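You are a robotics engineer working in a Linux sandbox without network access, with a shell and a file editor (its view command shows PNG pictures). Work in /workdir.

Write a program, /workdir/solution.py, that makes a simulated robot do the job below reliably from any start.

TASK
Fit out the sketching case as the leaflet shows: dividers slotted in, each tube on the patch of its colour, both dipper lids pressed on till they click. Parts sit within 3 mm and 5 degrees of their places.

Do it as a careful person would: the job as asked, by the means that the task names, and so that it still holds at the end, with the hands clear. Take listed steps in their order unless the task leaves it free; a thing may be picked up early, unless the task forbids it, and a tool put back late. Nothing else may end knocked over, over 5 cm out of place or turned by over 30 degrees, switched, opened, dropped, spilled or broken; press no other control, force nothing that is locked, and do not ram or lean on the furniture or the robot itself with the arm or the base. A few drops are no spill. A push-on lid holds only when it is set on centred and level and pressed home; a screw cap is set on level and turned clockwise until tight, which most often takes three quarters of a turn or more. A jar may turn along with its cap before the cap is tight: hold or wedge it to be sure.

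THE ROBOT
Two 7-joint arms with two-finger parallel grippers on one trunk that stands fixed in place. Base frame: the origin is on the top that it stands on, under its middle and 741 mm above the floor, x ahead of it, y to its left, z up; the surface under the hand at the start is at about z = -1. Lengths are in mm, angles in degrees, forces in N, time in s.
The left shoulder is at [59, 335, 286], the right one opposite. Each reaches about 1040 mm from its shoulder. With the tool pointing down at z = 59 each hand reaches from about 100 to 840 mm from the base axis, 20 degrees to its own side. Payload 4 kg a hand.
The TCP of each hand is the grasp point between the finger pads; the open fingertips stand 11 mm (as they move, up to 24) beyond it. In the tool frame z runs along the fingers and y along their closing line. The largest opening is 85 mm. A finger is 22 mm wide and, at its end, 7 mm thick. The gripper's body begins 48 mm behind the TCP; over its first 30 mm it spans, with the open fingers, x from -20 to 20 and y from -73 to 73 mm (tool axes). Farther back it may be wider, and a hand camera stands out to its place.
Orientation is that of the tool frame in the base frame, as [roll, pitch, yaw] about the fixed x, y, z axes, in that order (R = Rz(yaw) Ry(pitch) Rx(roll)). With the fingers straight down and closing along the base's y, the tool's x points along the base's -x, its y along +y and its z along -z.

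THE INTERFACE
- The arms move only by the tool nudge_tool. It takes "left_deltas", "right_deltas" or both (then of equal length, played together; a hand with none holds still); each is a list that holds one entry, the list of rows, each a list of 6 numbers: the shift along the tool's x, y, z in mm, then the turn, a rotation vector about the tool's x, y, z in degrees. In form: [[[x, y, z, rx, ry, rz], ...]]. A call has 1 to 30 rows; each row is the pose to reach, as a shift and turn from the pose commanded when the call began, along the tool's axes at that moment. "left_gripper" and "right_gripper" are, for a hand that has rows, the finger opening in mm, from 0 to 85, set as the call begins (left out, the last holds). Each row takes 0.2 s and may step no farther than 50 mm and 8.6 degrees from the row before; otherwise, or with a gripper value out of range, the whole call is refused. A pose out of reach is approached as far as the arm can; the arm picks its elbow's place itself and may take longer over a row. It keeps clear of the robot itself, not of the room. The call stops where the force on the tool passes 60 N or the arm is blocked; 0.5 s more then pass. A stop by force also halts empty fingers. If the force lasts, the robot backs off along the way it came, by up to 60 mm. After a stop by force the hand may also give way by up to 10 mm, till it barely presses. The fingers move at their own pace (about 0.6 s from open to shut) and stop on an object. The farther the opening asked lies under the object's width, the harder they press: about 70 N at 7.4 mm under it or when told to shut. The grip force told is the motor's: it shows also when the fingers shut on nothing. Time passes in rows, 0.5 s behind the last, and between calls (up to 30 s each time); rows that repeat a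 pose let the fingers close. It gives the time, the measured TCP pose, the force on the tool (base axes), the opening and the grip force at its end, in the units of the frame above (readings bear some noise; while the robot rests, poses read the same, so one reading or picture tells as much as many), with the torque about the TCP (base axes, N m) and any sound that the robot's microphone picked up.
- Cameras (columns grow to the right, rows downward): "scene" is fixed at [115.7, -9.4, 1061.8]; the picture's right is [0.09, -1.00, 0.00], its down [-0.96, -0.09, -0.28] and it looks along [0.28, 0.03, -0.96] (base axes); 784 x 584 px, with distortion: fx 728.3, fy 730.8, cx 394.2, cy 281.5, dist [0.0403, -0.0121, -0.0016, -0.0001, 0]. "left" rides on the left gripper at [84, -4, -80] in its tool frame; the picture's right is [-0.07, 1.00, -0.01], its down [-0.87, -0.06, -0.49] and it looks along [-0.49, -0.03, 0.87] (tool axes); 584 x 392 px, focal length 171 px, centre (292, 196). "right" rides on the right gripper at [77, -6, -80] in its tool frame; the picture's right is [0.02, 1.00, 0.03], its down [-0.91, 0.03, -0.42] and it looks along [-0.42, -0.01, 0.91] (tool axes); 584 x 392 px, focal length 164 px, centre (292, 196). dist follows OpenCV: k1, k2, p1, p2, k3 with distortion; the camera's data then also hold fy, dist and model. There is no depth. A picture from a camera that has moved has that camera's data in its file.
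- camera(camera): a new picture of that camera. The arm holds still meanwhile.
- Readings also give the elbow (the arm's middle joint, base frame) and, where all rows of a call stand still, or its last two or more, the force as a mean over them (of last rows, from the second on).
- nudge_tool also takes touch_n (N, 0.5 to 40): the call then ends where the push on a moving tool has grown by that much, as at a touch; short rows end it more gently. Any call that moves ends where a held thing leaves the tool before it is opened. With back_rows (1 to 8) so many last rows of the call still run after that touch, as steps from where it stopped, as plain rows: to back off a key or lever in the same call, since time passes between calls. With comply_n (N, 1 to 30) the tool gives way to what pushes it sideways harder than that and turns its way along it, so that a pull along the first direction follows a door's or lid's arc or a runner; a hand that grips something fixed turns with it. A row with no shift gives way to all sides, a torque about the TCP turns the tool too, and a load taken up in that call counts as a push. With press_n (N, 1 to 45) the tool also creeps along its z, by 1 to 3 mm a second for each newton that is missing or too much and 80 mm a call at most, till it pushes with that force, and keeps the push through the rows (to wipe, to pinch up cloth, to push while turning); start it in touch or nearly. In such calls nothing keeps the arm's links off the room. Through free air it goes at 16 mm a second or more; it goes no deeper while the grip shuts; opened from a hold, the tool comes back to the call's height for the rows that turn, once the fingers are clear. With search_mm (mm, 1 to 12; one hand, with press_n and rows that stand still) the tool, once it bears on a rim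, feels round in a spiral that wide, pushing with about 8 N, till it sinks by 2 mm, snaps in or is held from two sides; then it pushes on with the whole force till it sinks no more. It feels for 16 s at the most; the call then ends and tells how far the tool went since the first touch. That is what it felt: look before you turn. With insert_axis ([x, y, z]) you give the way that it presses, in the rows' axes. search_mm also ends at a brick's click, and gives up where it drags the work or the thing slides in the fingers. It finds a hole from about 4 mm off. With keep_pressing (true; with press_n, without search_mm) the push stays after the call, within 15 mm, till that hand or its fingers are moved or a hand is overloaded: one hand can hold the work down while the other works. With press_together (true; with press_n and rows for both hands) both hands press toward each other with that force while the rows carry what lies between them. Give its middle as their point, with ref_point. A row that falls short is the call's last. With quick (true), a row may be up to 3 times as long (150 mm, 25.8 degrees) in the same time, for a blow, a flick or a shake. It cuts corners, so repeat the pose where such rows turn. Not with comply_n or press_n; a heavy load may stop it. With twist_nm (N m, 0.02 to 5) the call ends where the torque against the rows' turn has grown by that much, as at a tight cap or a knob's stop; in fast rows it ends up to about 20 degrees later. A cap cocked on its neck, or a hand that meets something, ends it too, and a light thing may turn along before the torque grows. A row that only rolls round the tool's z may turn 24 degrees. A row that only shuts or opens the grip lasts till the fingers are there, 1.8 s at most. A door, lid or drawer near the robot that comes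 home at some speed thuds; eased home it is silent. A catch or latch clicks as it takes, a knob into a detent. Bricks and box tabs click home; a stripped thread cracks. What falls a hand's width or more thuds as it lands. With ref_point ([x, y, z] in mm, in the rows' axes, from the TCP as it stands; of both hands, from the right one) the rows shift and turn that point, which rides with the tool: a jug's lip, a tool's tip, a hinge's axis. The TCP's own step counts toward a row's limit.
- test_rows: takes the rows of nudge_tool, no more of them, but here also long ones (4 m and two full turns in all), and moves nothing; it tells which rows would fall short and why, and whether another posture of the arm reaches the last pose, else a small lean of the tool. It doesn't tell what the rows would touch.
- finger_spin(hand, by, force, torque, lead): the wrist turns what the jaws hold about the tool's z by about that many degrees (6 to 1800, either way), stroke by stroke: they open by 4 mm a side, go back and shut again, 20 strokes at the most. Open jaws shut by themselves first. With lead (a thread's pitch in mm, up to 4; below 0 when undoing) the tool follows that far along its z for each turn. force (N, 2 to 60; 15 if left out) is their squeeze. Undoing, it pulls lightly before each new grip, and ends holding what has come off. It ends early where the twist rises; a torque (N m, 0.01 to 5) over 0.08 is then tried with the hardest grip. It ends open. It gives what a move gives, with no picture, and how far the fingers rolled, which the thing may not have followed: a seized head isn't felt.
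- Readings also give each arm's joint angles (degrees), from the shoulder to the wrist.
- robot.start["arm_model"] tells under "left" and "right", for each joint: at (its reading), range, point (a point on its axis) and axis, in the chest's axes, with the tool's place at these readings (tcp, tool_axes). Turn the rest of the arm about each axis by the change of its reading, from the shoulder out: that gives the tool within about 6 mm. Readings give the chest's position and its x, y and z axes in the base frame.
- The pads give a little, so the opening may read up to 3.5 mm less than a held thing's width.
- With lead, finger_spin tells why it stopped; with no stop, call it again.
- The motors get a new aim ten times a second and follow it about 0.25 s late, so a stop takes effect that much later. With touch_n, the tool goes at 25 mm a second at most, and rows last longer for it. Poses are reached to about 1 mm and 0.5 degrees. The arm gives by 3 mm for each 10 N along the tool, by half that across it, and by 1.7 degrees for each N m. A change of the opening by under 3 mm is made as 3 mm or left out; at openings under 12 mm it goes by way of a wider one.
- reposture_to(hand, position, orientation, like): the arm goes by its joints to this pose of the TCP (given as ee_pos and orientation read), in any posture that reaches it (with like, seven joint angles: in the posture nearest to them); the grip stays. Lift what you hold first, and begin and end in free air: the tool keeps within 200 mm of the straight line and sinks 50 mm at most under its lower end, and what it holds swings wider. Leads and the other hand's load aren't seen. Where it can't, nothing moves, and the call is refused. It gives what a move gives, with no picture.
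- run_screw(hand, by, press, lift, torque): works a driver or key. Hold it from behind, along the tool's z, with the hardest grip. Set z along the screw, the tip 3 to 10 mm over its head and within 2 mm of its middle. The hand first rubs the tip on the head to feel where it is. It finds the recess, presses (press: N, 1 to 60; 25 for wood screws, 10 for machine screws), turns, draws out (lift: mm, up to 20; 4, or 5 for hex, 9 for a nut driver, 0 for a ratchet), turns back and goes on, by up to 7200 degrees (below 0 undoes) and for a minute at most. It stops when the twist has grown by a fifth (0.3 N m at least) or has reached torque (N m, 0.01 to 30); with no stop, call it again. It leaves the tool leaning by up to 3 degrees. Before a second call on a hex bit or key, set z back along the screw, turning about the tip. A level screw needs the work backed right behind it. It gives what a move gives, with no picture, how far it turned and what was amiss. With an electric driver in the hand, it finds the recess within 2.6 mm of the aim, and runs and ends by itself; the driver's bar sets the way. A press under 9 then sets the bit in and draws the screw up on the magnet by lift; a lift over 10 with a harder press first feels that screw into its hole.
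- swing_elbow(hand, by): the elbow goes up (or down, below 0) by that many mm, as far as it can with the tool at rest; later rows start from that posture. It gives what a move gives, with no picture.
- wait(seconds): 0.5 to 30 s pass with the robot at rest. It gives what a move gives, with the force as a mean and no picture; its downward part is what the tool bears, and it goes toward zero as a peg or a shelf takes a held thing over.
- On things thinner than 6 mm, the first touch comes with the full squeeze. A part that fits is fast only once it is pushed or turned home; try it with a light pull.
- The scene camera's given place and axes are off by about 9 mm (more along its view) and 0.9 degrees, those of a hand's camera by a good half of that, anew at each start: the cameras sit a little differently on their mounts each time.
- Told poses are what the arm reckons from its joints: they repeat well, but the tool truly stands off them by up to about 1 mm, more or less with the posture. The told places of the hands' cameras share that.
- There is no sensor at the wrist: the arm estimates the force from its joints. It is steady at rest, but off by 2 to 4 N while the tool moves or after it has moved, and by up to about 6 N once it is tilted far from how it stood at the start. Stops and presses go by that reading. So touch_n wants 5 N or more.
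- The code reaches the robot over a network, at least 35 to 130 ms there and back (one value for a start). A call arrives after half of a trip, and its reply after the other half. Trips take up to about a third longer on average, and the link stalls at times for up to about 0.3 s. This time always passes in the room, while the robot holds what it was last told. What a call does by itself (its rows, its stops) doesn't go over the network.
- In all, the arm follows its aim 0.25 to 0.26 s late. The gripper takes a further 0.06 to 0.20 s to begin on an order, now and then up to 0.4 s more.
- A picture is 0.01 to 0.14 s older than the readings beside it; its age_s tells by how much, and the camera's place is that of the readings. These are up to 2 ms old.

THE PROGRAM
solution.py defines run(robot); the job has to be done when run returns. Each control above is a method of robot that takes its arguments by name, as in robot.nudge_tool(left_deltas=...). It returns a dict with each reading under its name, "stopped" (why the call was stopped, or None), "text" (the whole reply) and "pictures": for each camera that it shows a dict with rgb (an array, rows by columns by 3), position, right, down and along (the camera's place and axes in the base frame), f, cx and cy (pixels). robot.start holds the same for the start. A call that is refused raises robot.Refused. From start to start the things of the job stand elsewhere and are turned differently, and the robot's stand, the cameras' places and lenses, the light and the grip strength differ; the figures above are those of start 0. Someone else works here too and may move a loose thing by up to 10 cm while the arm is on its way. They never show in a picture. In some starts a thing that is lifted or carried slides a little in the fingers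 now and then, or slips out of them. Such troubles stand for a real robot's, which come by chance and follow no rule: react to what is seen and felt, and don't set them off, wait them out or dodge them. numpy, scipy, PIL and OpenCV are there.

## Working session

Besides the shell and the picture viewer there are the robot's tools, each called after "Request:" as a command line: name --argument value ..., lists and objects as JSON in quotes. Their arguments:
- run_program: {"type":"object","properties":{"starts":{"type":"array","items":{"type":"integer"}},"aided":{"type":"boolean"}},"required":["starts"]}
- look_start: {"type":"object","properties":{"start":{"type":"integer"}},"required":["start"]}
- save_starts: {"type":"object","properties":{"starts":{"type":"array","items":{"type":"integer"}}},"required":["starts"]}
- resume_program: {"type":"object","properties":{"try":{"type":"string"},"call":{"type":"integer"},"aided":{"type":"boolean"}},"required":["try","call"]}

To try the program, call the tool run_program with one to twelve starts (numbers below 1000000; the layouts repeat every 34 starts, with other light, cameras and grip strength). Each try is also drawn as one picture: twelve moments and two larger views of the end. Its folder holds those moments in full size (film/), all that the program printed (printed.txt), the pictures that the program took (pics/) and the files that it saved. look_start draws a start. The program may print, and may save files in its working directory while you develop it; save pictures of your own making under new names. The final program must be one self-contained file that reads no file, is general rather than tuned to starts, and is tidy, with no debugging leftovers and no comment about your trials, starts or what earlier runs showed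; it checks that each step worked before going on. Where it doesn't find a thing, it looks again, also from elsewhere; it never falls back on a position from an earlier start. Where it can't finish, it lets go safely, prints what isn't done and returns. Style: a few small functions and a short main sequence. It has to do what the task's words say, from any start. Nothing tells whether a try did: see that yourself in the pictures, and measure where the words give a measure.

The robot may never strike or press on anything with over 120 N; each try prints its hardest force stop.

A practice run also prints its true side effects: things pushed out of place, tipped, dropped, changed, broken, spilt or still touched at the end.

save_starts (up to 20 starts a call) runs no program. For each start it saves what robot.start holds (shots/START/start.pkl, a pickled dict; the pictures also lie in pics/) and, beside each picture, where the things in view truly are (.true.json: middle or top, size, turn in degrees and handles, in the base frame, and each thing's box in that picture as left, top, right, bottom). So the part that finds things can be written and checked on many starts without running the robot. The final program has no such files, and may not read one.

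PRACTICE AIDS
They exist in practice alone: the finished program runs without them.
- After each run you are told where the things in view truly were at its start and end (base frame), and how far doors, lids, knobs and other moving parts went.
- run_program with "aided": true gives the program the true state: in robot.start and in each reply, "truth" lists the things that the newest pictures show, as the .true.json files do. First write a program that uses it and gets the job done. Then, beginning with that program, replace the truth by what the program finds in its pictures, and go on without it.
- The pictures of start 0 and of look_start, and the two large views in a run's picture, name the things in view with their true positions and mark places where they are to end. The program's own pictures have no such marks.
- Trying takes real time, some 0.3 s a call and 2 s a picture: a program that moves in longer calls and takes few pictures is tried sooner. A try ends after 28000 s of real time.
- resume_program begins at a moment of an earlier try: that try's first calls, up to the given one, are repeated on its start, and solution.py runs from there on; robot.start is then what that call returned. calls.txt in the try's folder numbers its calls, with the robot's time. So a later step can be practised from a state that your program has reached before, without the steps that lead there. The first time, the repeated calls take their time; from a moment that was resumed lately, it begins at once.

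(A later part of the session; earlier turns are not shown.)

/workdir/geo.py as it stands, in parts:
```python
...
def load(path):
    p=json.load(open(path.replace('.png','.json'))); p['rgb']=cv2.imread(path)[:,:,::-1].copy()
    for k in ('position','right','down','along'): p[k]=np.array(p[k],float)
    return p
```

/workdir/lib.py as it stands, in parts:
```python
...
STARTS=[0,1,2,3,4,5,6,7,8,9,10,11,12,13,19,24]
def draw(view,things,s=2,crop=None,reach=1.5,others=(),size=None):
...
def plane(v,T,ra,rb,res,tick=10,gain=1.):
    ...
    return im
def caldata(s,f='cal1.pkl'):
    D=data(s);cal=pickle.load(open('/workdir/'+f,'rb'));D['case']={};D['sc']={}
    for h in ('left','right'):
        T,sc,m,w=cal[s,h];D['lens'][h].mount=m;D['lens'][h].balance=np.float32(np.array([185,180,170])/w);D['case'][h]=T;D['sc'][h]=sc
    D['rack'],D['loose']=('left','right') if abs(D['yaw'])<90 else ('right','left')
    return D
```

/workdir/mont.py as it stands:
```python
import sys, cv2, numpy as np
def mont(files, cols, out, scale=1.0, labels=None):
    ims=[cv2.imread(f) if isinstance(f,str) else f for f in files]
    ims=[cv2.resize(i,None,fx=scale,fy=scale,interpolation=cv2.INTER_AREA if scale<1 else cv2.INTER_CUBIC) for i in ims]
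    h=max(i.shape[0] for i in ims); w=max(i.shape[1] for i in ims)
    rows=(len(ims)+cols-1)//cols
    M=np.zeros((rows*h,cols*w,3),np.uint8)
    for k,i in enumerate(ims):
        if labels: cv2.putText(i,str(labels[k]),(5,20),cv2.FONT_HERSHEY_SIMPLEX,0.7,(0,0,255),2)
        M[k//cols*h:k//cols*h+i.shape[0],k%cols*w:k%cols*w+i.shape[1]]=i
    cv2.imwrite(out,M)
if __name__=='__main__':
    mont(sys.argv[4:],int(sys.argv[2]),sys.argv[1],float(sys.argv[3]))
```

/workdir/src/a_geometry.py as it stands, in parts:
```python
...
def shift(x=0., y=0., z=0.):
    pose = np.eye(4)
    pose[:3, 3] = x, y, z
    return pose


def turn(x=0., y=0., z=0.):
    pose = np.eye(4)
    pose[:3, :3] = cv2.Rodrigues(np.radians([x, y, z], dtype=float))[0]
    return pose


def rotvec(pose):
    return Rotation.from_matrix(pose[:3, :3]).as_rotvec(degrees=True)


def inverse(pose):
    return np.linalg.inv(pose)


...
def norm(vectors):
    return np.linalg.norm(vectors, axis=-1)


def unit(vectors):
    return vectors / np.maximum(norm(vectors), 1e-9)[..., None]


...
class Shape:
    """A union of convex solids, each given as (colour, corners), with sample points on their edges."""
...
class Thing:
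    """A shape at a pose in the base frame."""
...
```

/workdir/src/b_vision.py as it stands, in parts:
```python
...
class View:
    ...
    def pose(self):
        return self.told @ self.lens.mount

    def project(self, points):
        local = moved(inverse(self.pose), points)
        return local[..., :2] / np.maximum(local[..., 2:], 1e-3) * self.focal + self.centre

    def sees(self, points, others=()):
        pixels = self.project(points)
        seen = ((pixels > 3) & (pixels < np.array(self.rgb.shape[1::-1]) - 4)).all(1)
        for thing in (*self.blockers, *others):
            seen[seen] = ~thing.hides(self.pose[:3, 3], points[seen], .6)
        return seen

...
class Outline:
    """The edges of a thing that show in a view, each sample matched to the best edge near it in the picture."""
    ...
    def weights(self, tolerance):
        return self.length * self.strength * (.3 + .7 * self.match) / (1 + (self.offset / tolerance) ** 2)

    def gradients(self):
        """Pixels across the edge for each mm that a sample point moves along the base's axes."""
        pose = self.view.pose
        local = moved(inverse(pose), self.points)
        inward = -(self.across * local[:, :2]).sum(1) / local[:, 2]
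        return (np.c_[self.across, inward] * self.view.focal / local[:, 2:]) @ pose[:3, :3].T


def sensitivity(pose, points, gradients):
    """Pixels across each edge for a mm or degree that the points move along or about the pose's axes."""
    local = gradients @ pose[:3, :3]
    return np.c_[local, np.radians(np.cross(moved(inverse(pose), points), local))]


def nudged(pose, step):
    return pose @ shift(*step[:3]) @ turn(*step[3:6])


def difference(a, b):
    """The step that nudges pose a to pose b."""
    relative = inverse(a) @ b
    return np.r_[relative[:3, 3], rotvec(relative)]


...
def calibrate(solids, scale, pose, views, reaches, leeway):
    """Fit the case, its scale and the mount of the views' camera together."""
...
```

View /workdir/v/a.jpg

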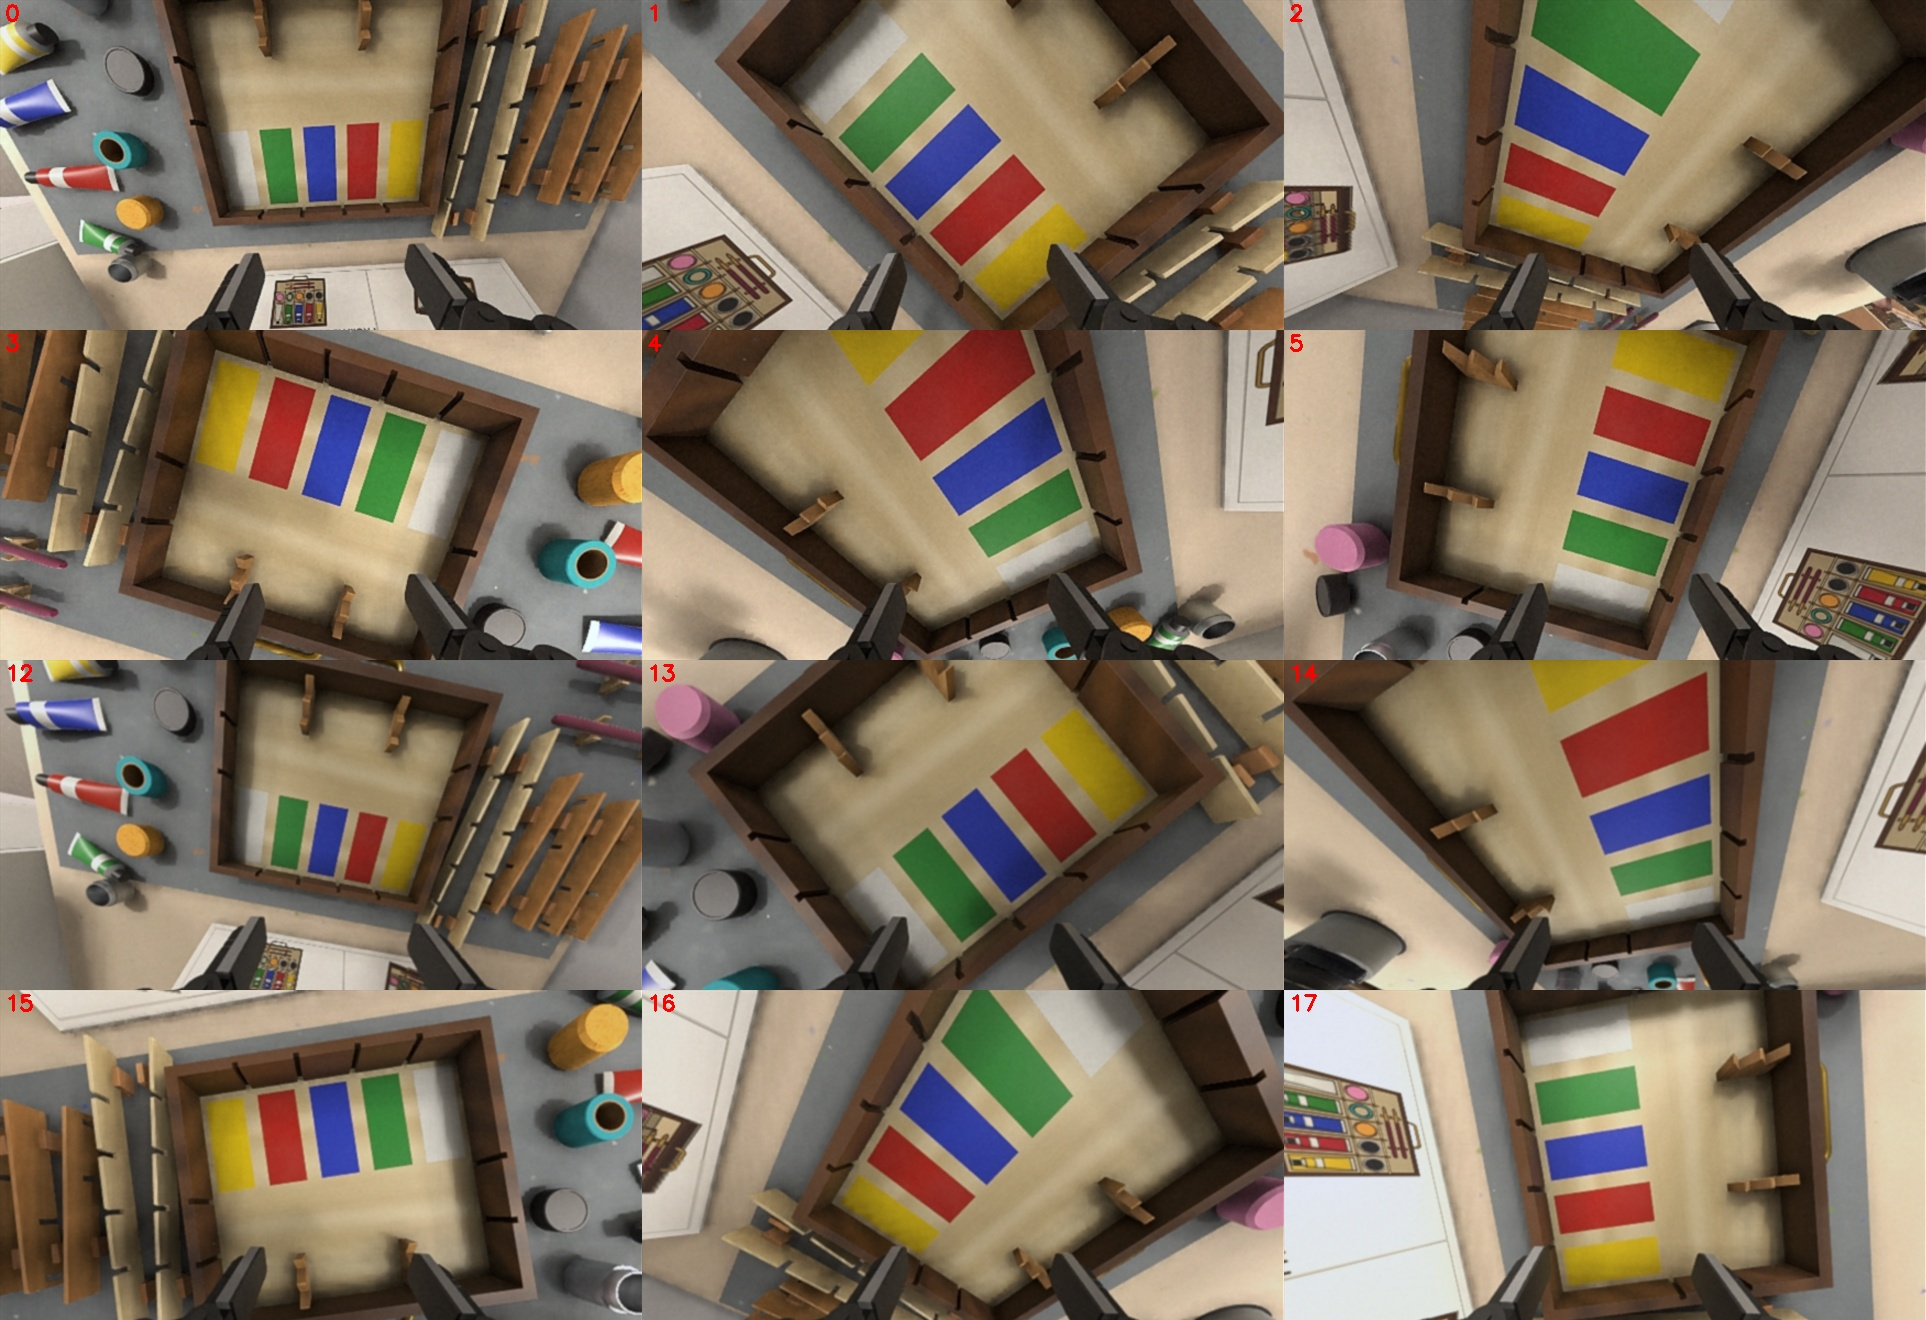

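View /workdir/v/b.jpg

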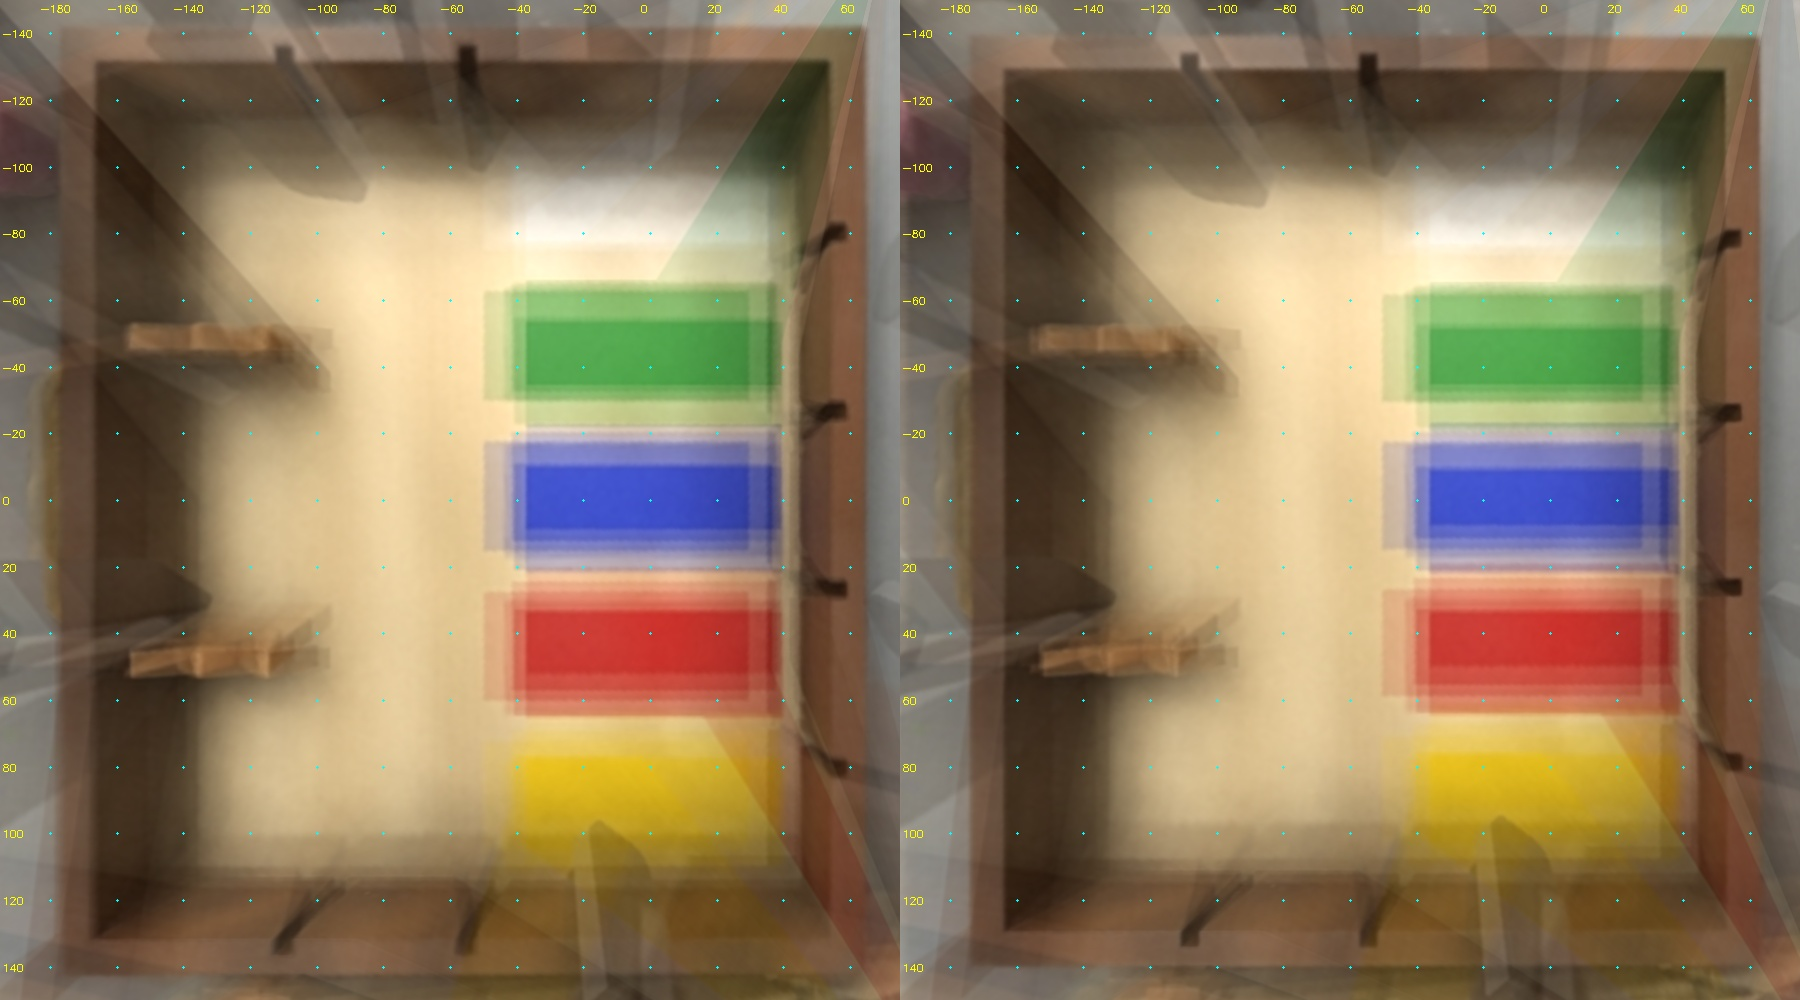

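```bash
cd /workdir && cat >> lib.py <<'E'
def dimrows(make,dims,scale,shape):
    """displacement (n,3,k) of the shape's samples per unit of each dim"""
    base=make(**dims);W=[]
    J=np.zeros((len(shape.points),3,len(dims)))
    dS=[[ (np.array(b[1],float)-np.array(a[1],float))/.01*scale for a,b in zip(base,make(**{**dims,k:dims[k]+.01}))] for k in dims]
    for i,(o,p,d) in enumerate(zip(shape.owner,shape.points,shape.along)):
        C=shape.hulls[o].points;t=(C-p)@d;on=norm(C-p-t[:,None]*d)<1e-4
        a=np.flatnonzero(on&(t<0))[0];b=np.flatnonzero(on&(t>0))[0];f=-t[a]/(t[b]-t[a])
        J[i]=np.array([s[o][a]*(1-f)+s[o][b]*f for s in dS]).T
    return J
def fitdims(make,dims,jobs,reaches,sig=2.,cal=False,fixed=()):
    """jobs: dicts with pose, scale, views, leeway, others"""
    d0=np.array(list(dims.values()),float);dims=dict(dims);K=len(dims)
    sg=np.array([1e-4 if k in fixed else sig for k in dims])
    for reach in reaches:
        H=np.diag(1/sg**2);g=-(np.array(list(dims.values()))-d0)/sg**2;back=[];per=[]
        for j in jobs:
            sh=Shape(make(**dims),j['scale']);th=Thing(sh,j['pose']);J=dimrows(make,dims,j['scale'],sh);j['thing']=th
            O=[Outline(th,v,reach,j.get('others',())) for v in j['views']]
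            A=np.vstack([np.c_[sensitivity(th.pose,o.points,o.gradients()),-sensitivity(o.view.pose,o.points,o.gradients()),(o.gradients()*(o.points-th.position)).sum(1)] for o in O])[:,:13 if cal else 6]
            B=np.vstack([np.einsum('nj,njk->nk',o.gradients()@th.pose[:3,:3],J[o.index]) for o in O])
            r=np.concatenate([o.offset for o in O]);w=np.concatenate([o.weights(max(.3,reach/5)) for o in O])
            N=inverse((A.T*w)@A+np.diag(1/np.square(j['leeway'])));AB=(A.T*w)@B;Ar=(A.T*w)@r
            Hj=(B.T*w)@B-AB.T@N@AB;gj=(B.T*w)@r-AB.T@N@Ar;H+=Hj;g+=gj;back.append((N,AB,Ar));per.append(np.linalg.solve(Hj+np.diag(1/sg**2),gj));j['mad']=np.median(abs(r[w>.1]))
        dd=np.linalg.solve(H,g);dims={k:v+x for (k,v),x in zip(dims.items(),dd)}
        for j,(N,AB,Ar) in zip(jobs,back):
            st=N@(Ar-AB@dd);j['pose']=nudged(j['pose'],st)
            if cal: L=j['views'][0].lens;L.mount=nudged(L.mount,st[6:]);j['scale']*=1+st[12]
    print(' '.join('%s=%.2f(%.2f)'%(k,v,s) for (k,v),s in zip(dims.items(),np.std(per,0))))
    return dims
E
cat > t3.py <<'E'
from lib import *
def make(px,pl,pw,ix,iy,ox,oy,h,g1,g2,gw,gd,fd,gp,zb,zf):
    S=[(c,box([px-pl,px+pl],[52.56*(2-k)-pw,52.56*(2-k)+pw],[-.04,0])) for k,c in enumerate(['yellow','red','blue','green','white'])]
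    W=[];z=[zf,h]
    for sd in (-1,1):
        W.append(box([-ox,ox],[sd*(iy+gd),sd*oy],[zb,h]))
        e=[-ix,g2-gw,g2+gw,g1-gw,g1+gw,ix]
        W+=[box(e[k:k+2],[sd*iy,sd*(iy+gd)],z) for k in (0,2,4)]
    W.append(box([-ox,-ix],[-iy-gd,iy+gd],[zb,h]));W.append(box([ix+fd,ox],[-iy-gd,iy+gd],[zb,h]))
    e=[-iy-gd]+[gp*k+s*gw for k in (-1.5,-.5,.5,1.5) for s in (-1,1)]+[iy+gd]
    W+=[box([ix,ix+fd],e[k:k+2],z) for k in range(0,10,2)]
    return S+[('walnut',w) for w in W]
dims=dict(px=55.4,pl=46.3,pw=18.95,ix=108.3,iy=129.3,ox=118.3,oy=139.3,h=29,g1=.8,g2=-52.6,gw=2.5,gd=5,fd=5,gp=52.56,zb=0,zf=0)
jobs=[]
for s in STARTS:
    D=caldata(s)
    for h in ('left','right'):
        vs=[v for v in D['V'] if v.hand==h and v.tag=='cal']
        case,sc=calibrate(make(**dims),D['sc'][h],D['case'][h]@shift(-55.4*D['sc'][h]),vs,(4,3,3,2,2,1.5),[30,30,15,.3,.3,5,8,8,12,1,1,1,.1])
        jobs.append(dict(pose=case.pose,scale=sc,views=vs,leeway=[30,30,15,.3,.3,5,8,8,12,1,1,1,.1],key=(s,h)))
    del D
dims=fitdims(make,dims,jobs,(2,1.5,1.5,1.5),cal=True)
old=pickle.load(open('cal1.pkl','rb'));out={}
for j in jobs:
    print(*j['key'],j['pose'][:3,3],rotvec(j['pose']@turn(z=0 if j['pose'][0,0]>0 else 180)),'%.4f'%j['scale'],difference(np.eye(4),j['views'][0].lens.mount),'%.2f'%j['mad'])
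    out[j['key']]=(j['pose'],j['scale'],j['views'][0].lens.mount,old[j['key']][3])
pickle.dump(out,open('cal2.pkl','wb'))
mont([draw(v,[jobs[0]['thing']],1.6) for v in jobs[0]['views']],2,'v/a.png')
E
time python3 t3.py
```

```text
px=55.64(0.05) pl=46.33(0.06) pw=18.98(0.06) ix=108.48(0.09) iy=129.57(0.10) ox=118.69(0.10) oy=139.89(0.11) h=28.57(0.11) g1=0.93(0.04) g2=-52.73(0.06) gw=2.62(0.04) gd=4.71(0.08) fd=4.72(0.04) gp=52.54(0.04) zb=0.24(0.14) zf=0.37(0.16)
0 left [401.13   4.28  16.43] [-0.04 -0.01 -5.48] 1.0002 [ 2.    1.49  9.75 -0.17  0.4  -0.14] 0.15
0 right [401.44   4.97  16.66] [-0.02 -0.01 -5.41] 0.9972 [-3.35 -1.23  8.66  0.38 -0.13 -0.29] 0.15
1 left [460.41  69.89   5.45] [-0.16 -0.02  7.16] 0.9738 [  5.2   -0.06 -11.51  -0.09   0.03  -0.15] 0.14
1 right [460.15  70.54   7.12] [-0.03  0.02  6.86] 0.9716 [ 0.45 -2.73  6.5   0.07  0.18 -0.33] 0.11
2 left [424.56   3.93  15.53] [-0.    0.08 -4.77] 1.0271 [-1.98 -3.01  0.46 -0.05 -0.29 -0.1 ] 0.12
2 right [424.     5.07  15.41] [ 0.01  0.1  -5.17] 1.0257 [-2.08  1.43 12.07  0.51  0.17  0.28] 0.19
3 left [445.8   80.51  12.98] [ 0.03 -0.08  6.33] 1.0176 [  2.81  -2.74 -11.14  -0.02  -0.06  -0.05] 0.11
3 right [446.54  80.94  13.53] [ 0.04 -0.17  6.34] 1.0186 [-1.86 -2.25 -2.01 -0.09 -0.66 -0.15] 0.13
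4 left [519.12  53.68  11.48] [-0.12 -0.19  4.2 ] 0.9857 [-2.95 -1.56  3.05  0.16 -0.   -0.26] 0.15
4 right [518.32  53.84  11.73] [ 0.01 -0.03  4.27] 0.9859 [ 1.28 -2.72  0.87  0.2  -0.18 -0.2 ] 0.13
5 left [426.18  53.85   9.14] [ 0.02 -0.12  5.74] 1.0350 [ 0.75 -1.94 -0.02  0.21 -0.24 -0.56] 0.11
5 right [426.35  53.75  10.15] [-0.03 -0.15  5.81] 1.0364 [ 2.2  -1.13  2.94  0.05 -0.06  0.22] 0.13
6 left [456.41 -21.97   9.61] [ 0.12 -0.02 -5.74] 1.0367 [-4.78 -3.77  4.81  0.12  0.14 -0.22] 0.16
6 right [456.76 -21.81  10.47] [ 0.05 -0.1  -5.59] 1.0288 [-1.58  7.08  5.64 -0.13  0.34 -0.34] 0.17
7 left [481.29  25.1   12.  ] [ 0.05 -0.02 -4.14] 0.9903 [1.75 1.86 7.55 0.16 0.01 0.15] 0.15
7 right [481.08  25.34  12.6 ] [ 0.04 -0.01 -4.24] 0.9914 [-2.76 -4.86  3.77 -0.2  -0.42  0.54] 0.14
8 left [498.17   4.07  12.68] [-0.01 -0.07  5.92] 0.9849 [ 3.33 -0.51  7.91  0.19 -0.47  0.28] 0.14
8 right [497.88   3.47  12.87] [-0.05 -0.05  5.77] 0.9823 [  0.37  -0.86 -10.43   0.36  -0.28   0.  ] 0.12
9 left [473.63  26.57  11.09] [ 0.03 -0.    2.37] 0.9855 [-0.33  1.99 -2.82  0.24 -0.23  0.24] 0.11
9 right [473.82  26.69  11.1 ] [-0.09 -0.09  2.47] 0.9887 [ 8.84  0.07  2.86  0.26  0.17 -0.39] 0.14
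10 left [341.16  60.09  13.54] [0.05 0.09 4.3 ] 0.9764 [ 1.88  3.49 -8.51 -0.77  0.17 -0.62] 0.22
10 right [341.06  59.53  12.25] [ 0.02 -0.01  3.82] 0.9812 [-0.51 -3.44 -2.18  0.5  -0.16 -0.45] 0.14
11 left [352.38  56.49  17.11] [0.21 0.04 4.56] 1.0002 [-1.17 -3.2  -1.23  0.79  0.58  0.1 ] 0.22
11 right [353.65  55.99  16.4 ] [ 0.06 -0.03  4.86] 1.0010 [ 4.07  0.25 -8.28 -0.08  0.32 -0.35] 0.14
12 left [384.46  66.7   14.42] [ 0.02 -0.03  5.68] 0.9749 [ 5.15 -0.16 12.14 -0.23  0.37  0.33] 0.15
12 right [384.27  66.15  14.15] [-0.01  0.04  6.09] 0.9748 [-5.25 -1.46  3.88 -0.36 -0.13 -0.2 ] 0.14
13 left [442.76  31.62  16.54] [-0.1  -0.02  2.59] 1.0146 [ 6.    4.21  5.88  0.53 -0.38 -0.03] 0.12
13 right [442.32  31.64  16.4 ] [-0.06  0.04  2.67] 1.0112 [ 0.18  4.41 -6.79 -0.1  -0.13 -0.42] 0.10
19 left [528.76 -52.43  14.17] [0.03 0.02 0.73] 1.0308 [-4.05  1.63 -6.52  0.25  0.47  0.03] 0.12
19 right [528.63 -51.92  14.28] [ 0.04 -0.01  0.5 ] 1.0301 [-2.56 -0.84  0.06 -0.18 -0.37  0.34] 0.13
24 left [441.1    1.6   11.95] [ 0.02  0.12 -0.81] 1.0435 [-4.54  1.39 -0.7   0.13  0.27 -0.32] 0.17
24 right [440.74   1.78  12.29] [-0.01  0.03 -0.58] 1.0399 [-1.64 -3.99  3.8  -0.3   0.12 -0.23] 0.19
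real	0m37.218s
user	1m5.756s
sys	0m0.542s
```

View /workdir/v/a.png

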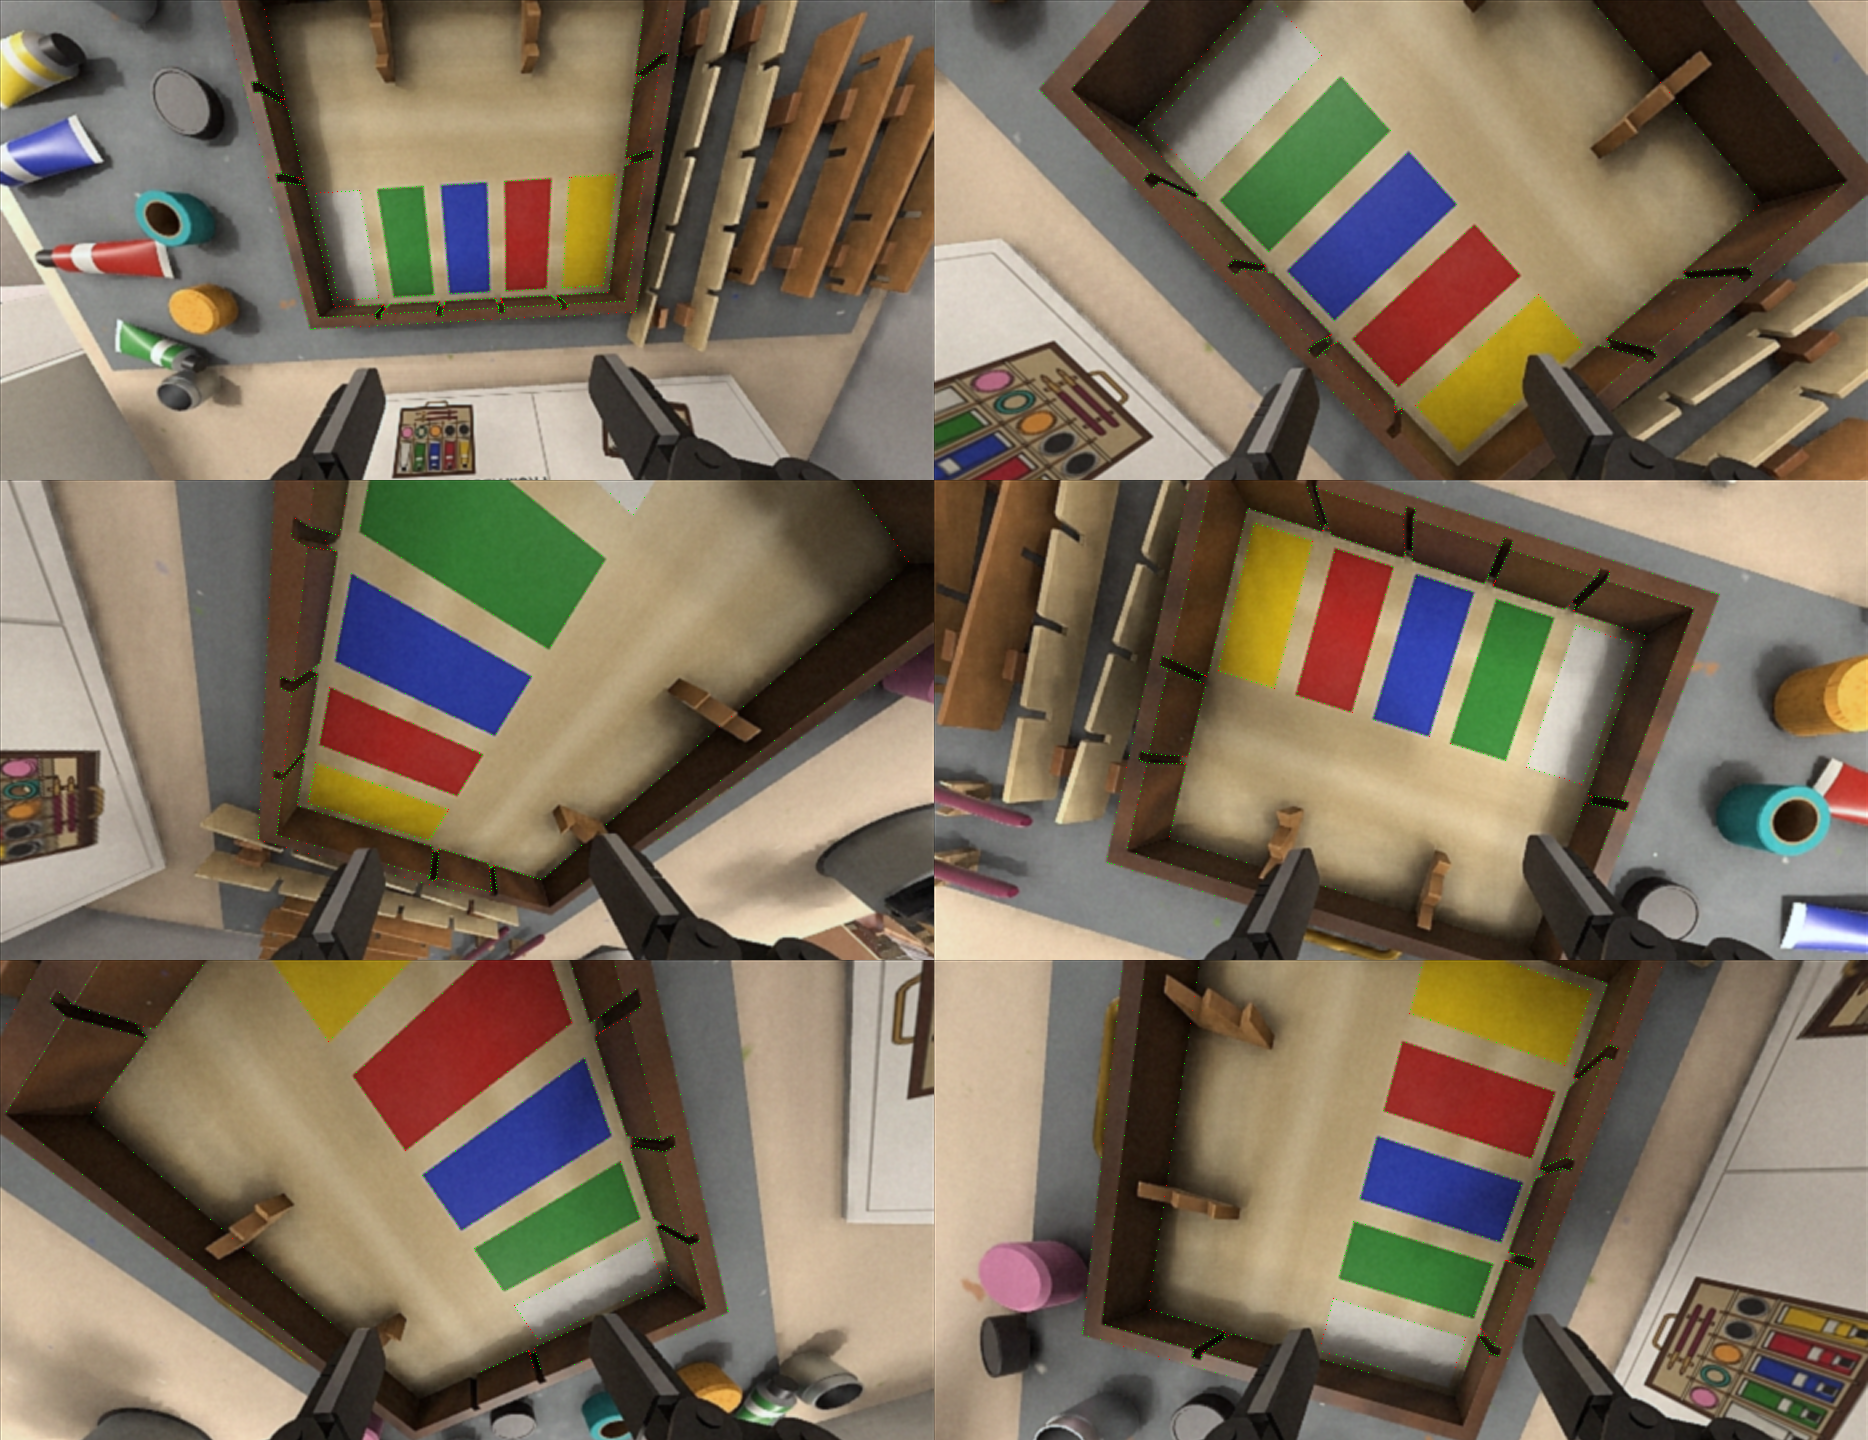

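```bash
cd /workdir && sed -i "s/f='cal1.pkl'/f='cal2.pkl'/" lib.py && cat >> lib.py <<'E'
def aimed(v,p,half,px=300):
    """the view re-aimed at a point, upright"""
    d=unit(p-v.pose[:3,3]);r=unit(np.cross(d,UP));T=shift(*p);T[:3,:3]=np.transpose([r,np.cross(d,r),d])
    return plane(v,T,(-half,half),(-half,half),2*half/px,0,1.15)
E
cat > t4.py <<'E'
from lib import *
ims=[]
D=caldata(0)
for name,p,half in [('dipper',(254,-205,27),35),('lid',(335,-200,18),35),('soap',(220,-100,23),35),('tape',(404,-241,23),35),('sponge',(478,-249,24),35),('tube',(287,-294,23),55)]:
    p=np.array(p,float)
    vs=[v for v in D['V'] if v.sees(p+box([-20,20],[-20,20],[0])).all()]
    vs.sort(key=lambda v:-norm(np.ptp(v.project(p+box([-1,1],[-1,1],[-3,3])),axis=0)))
    ims+=[aimed(v,p,half) for v in vs[:6]]
mont(ims,6,'v/a.jpg')
E
python3 t4.py
```

```text
(no output)
```

View /workdir/v/a.jpg

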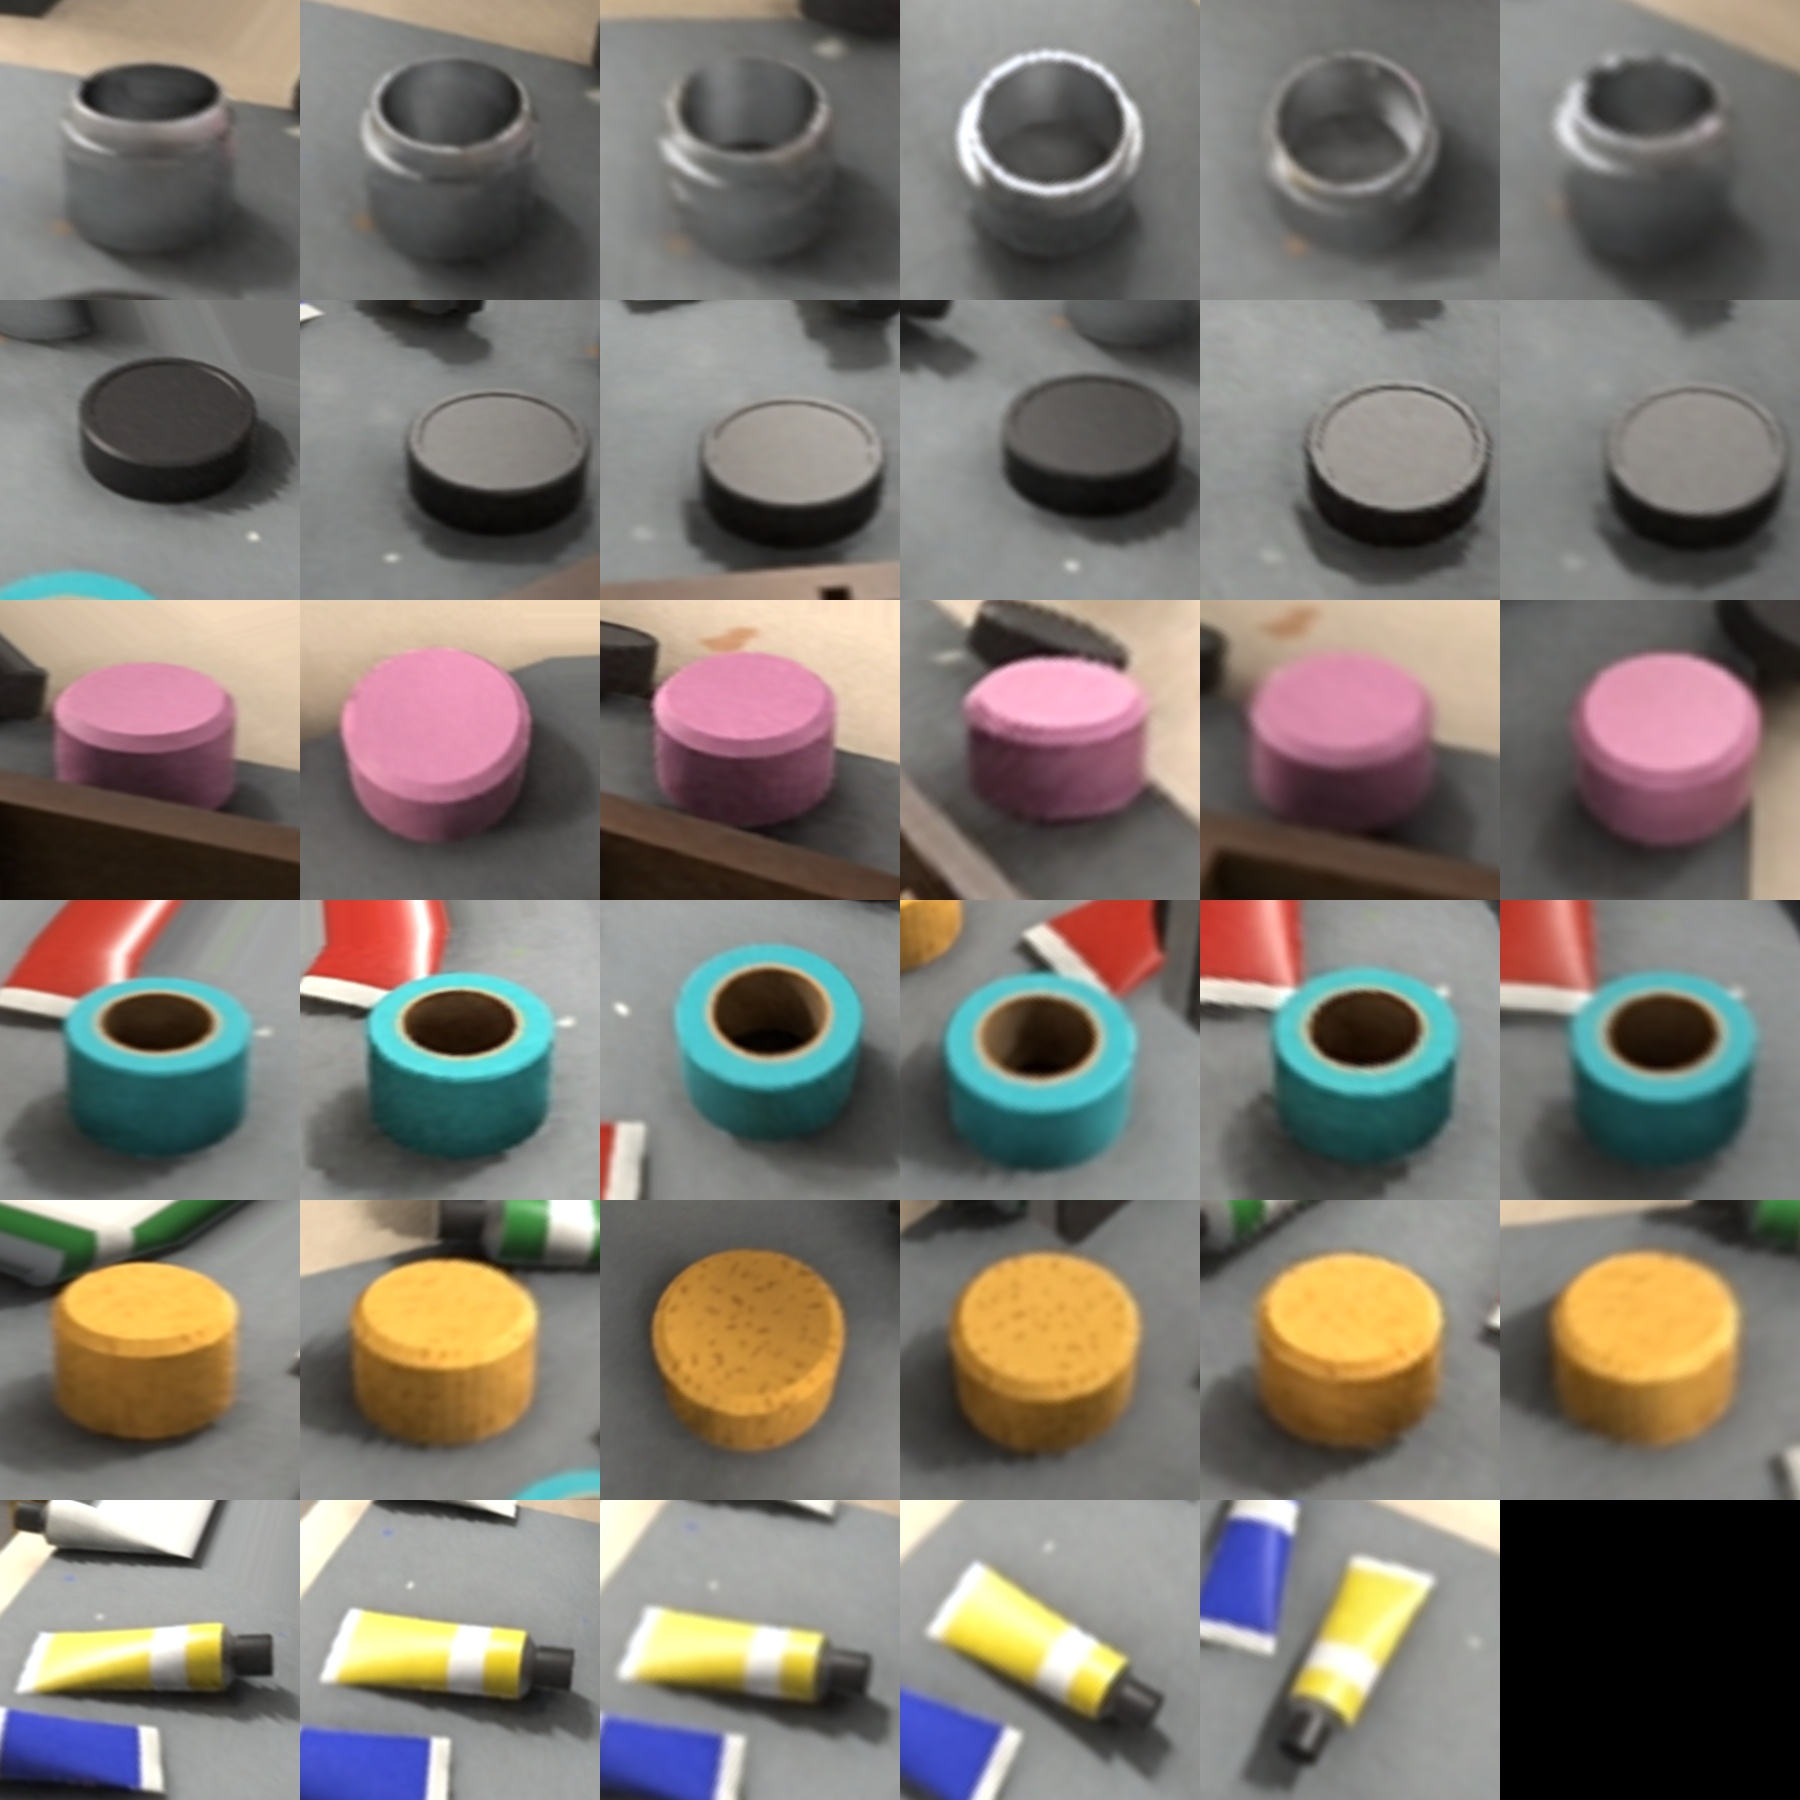

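```bash
cd /workdir && cat > t5.py <<'E'
from lib import *
D=caldata(0);V=D['V'];T=D['case']['left']
ims=[]
def side(p,yaw): return shift(*p)@turn(z=yaw)@turn(x=-90)
ims.append(plane(V[11],side((462,328,30),174),(-100,100),(-22,22),.12,10,1.2))
ims.append(plane(V[10],side((451,210,30),174),(-150,50),(-22,22),.12,10,1.2))
ims.append(plane(V[8],shift(309,310,25)@turn(z=84),(-100,100),(-22,22),.12,10,1.2))
ims.append(plane(V[7],side((309,310,25),84),(-100,100),(-22,22),.12,10,1.2))
ims.append(np.hstack([plane(V[i],T@side((0,y,20),0),(-115,-49),(-22,22),.12,5,1.5) for i,y in ((5,47),(13,-47),(17,47))]))
ims.append(np.hstack([plane(V[25],shift(422,-315,23)@turn(z=261)@turn(y=-7),(-50,50),(-22,22),.12,10,1.2),plane(V[12],shift(422,-315,23)@turn(z=261)@turn(y=-7)@turn(x=-90),(-50,50),(-22,22),.12,10,1.2)]))
mont(ims,1,'v/a.jpg',.9)
E
python3 t5.py
```

```text
(no output)
```

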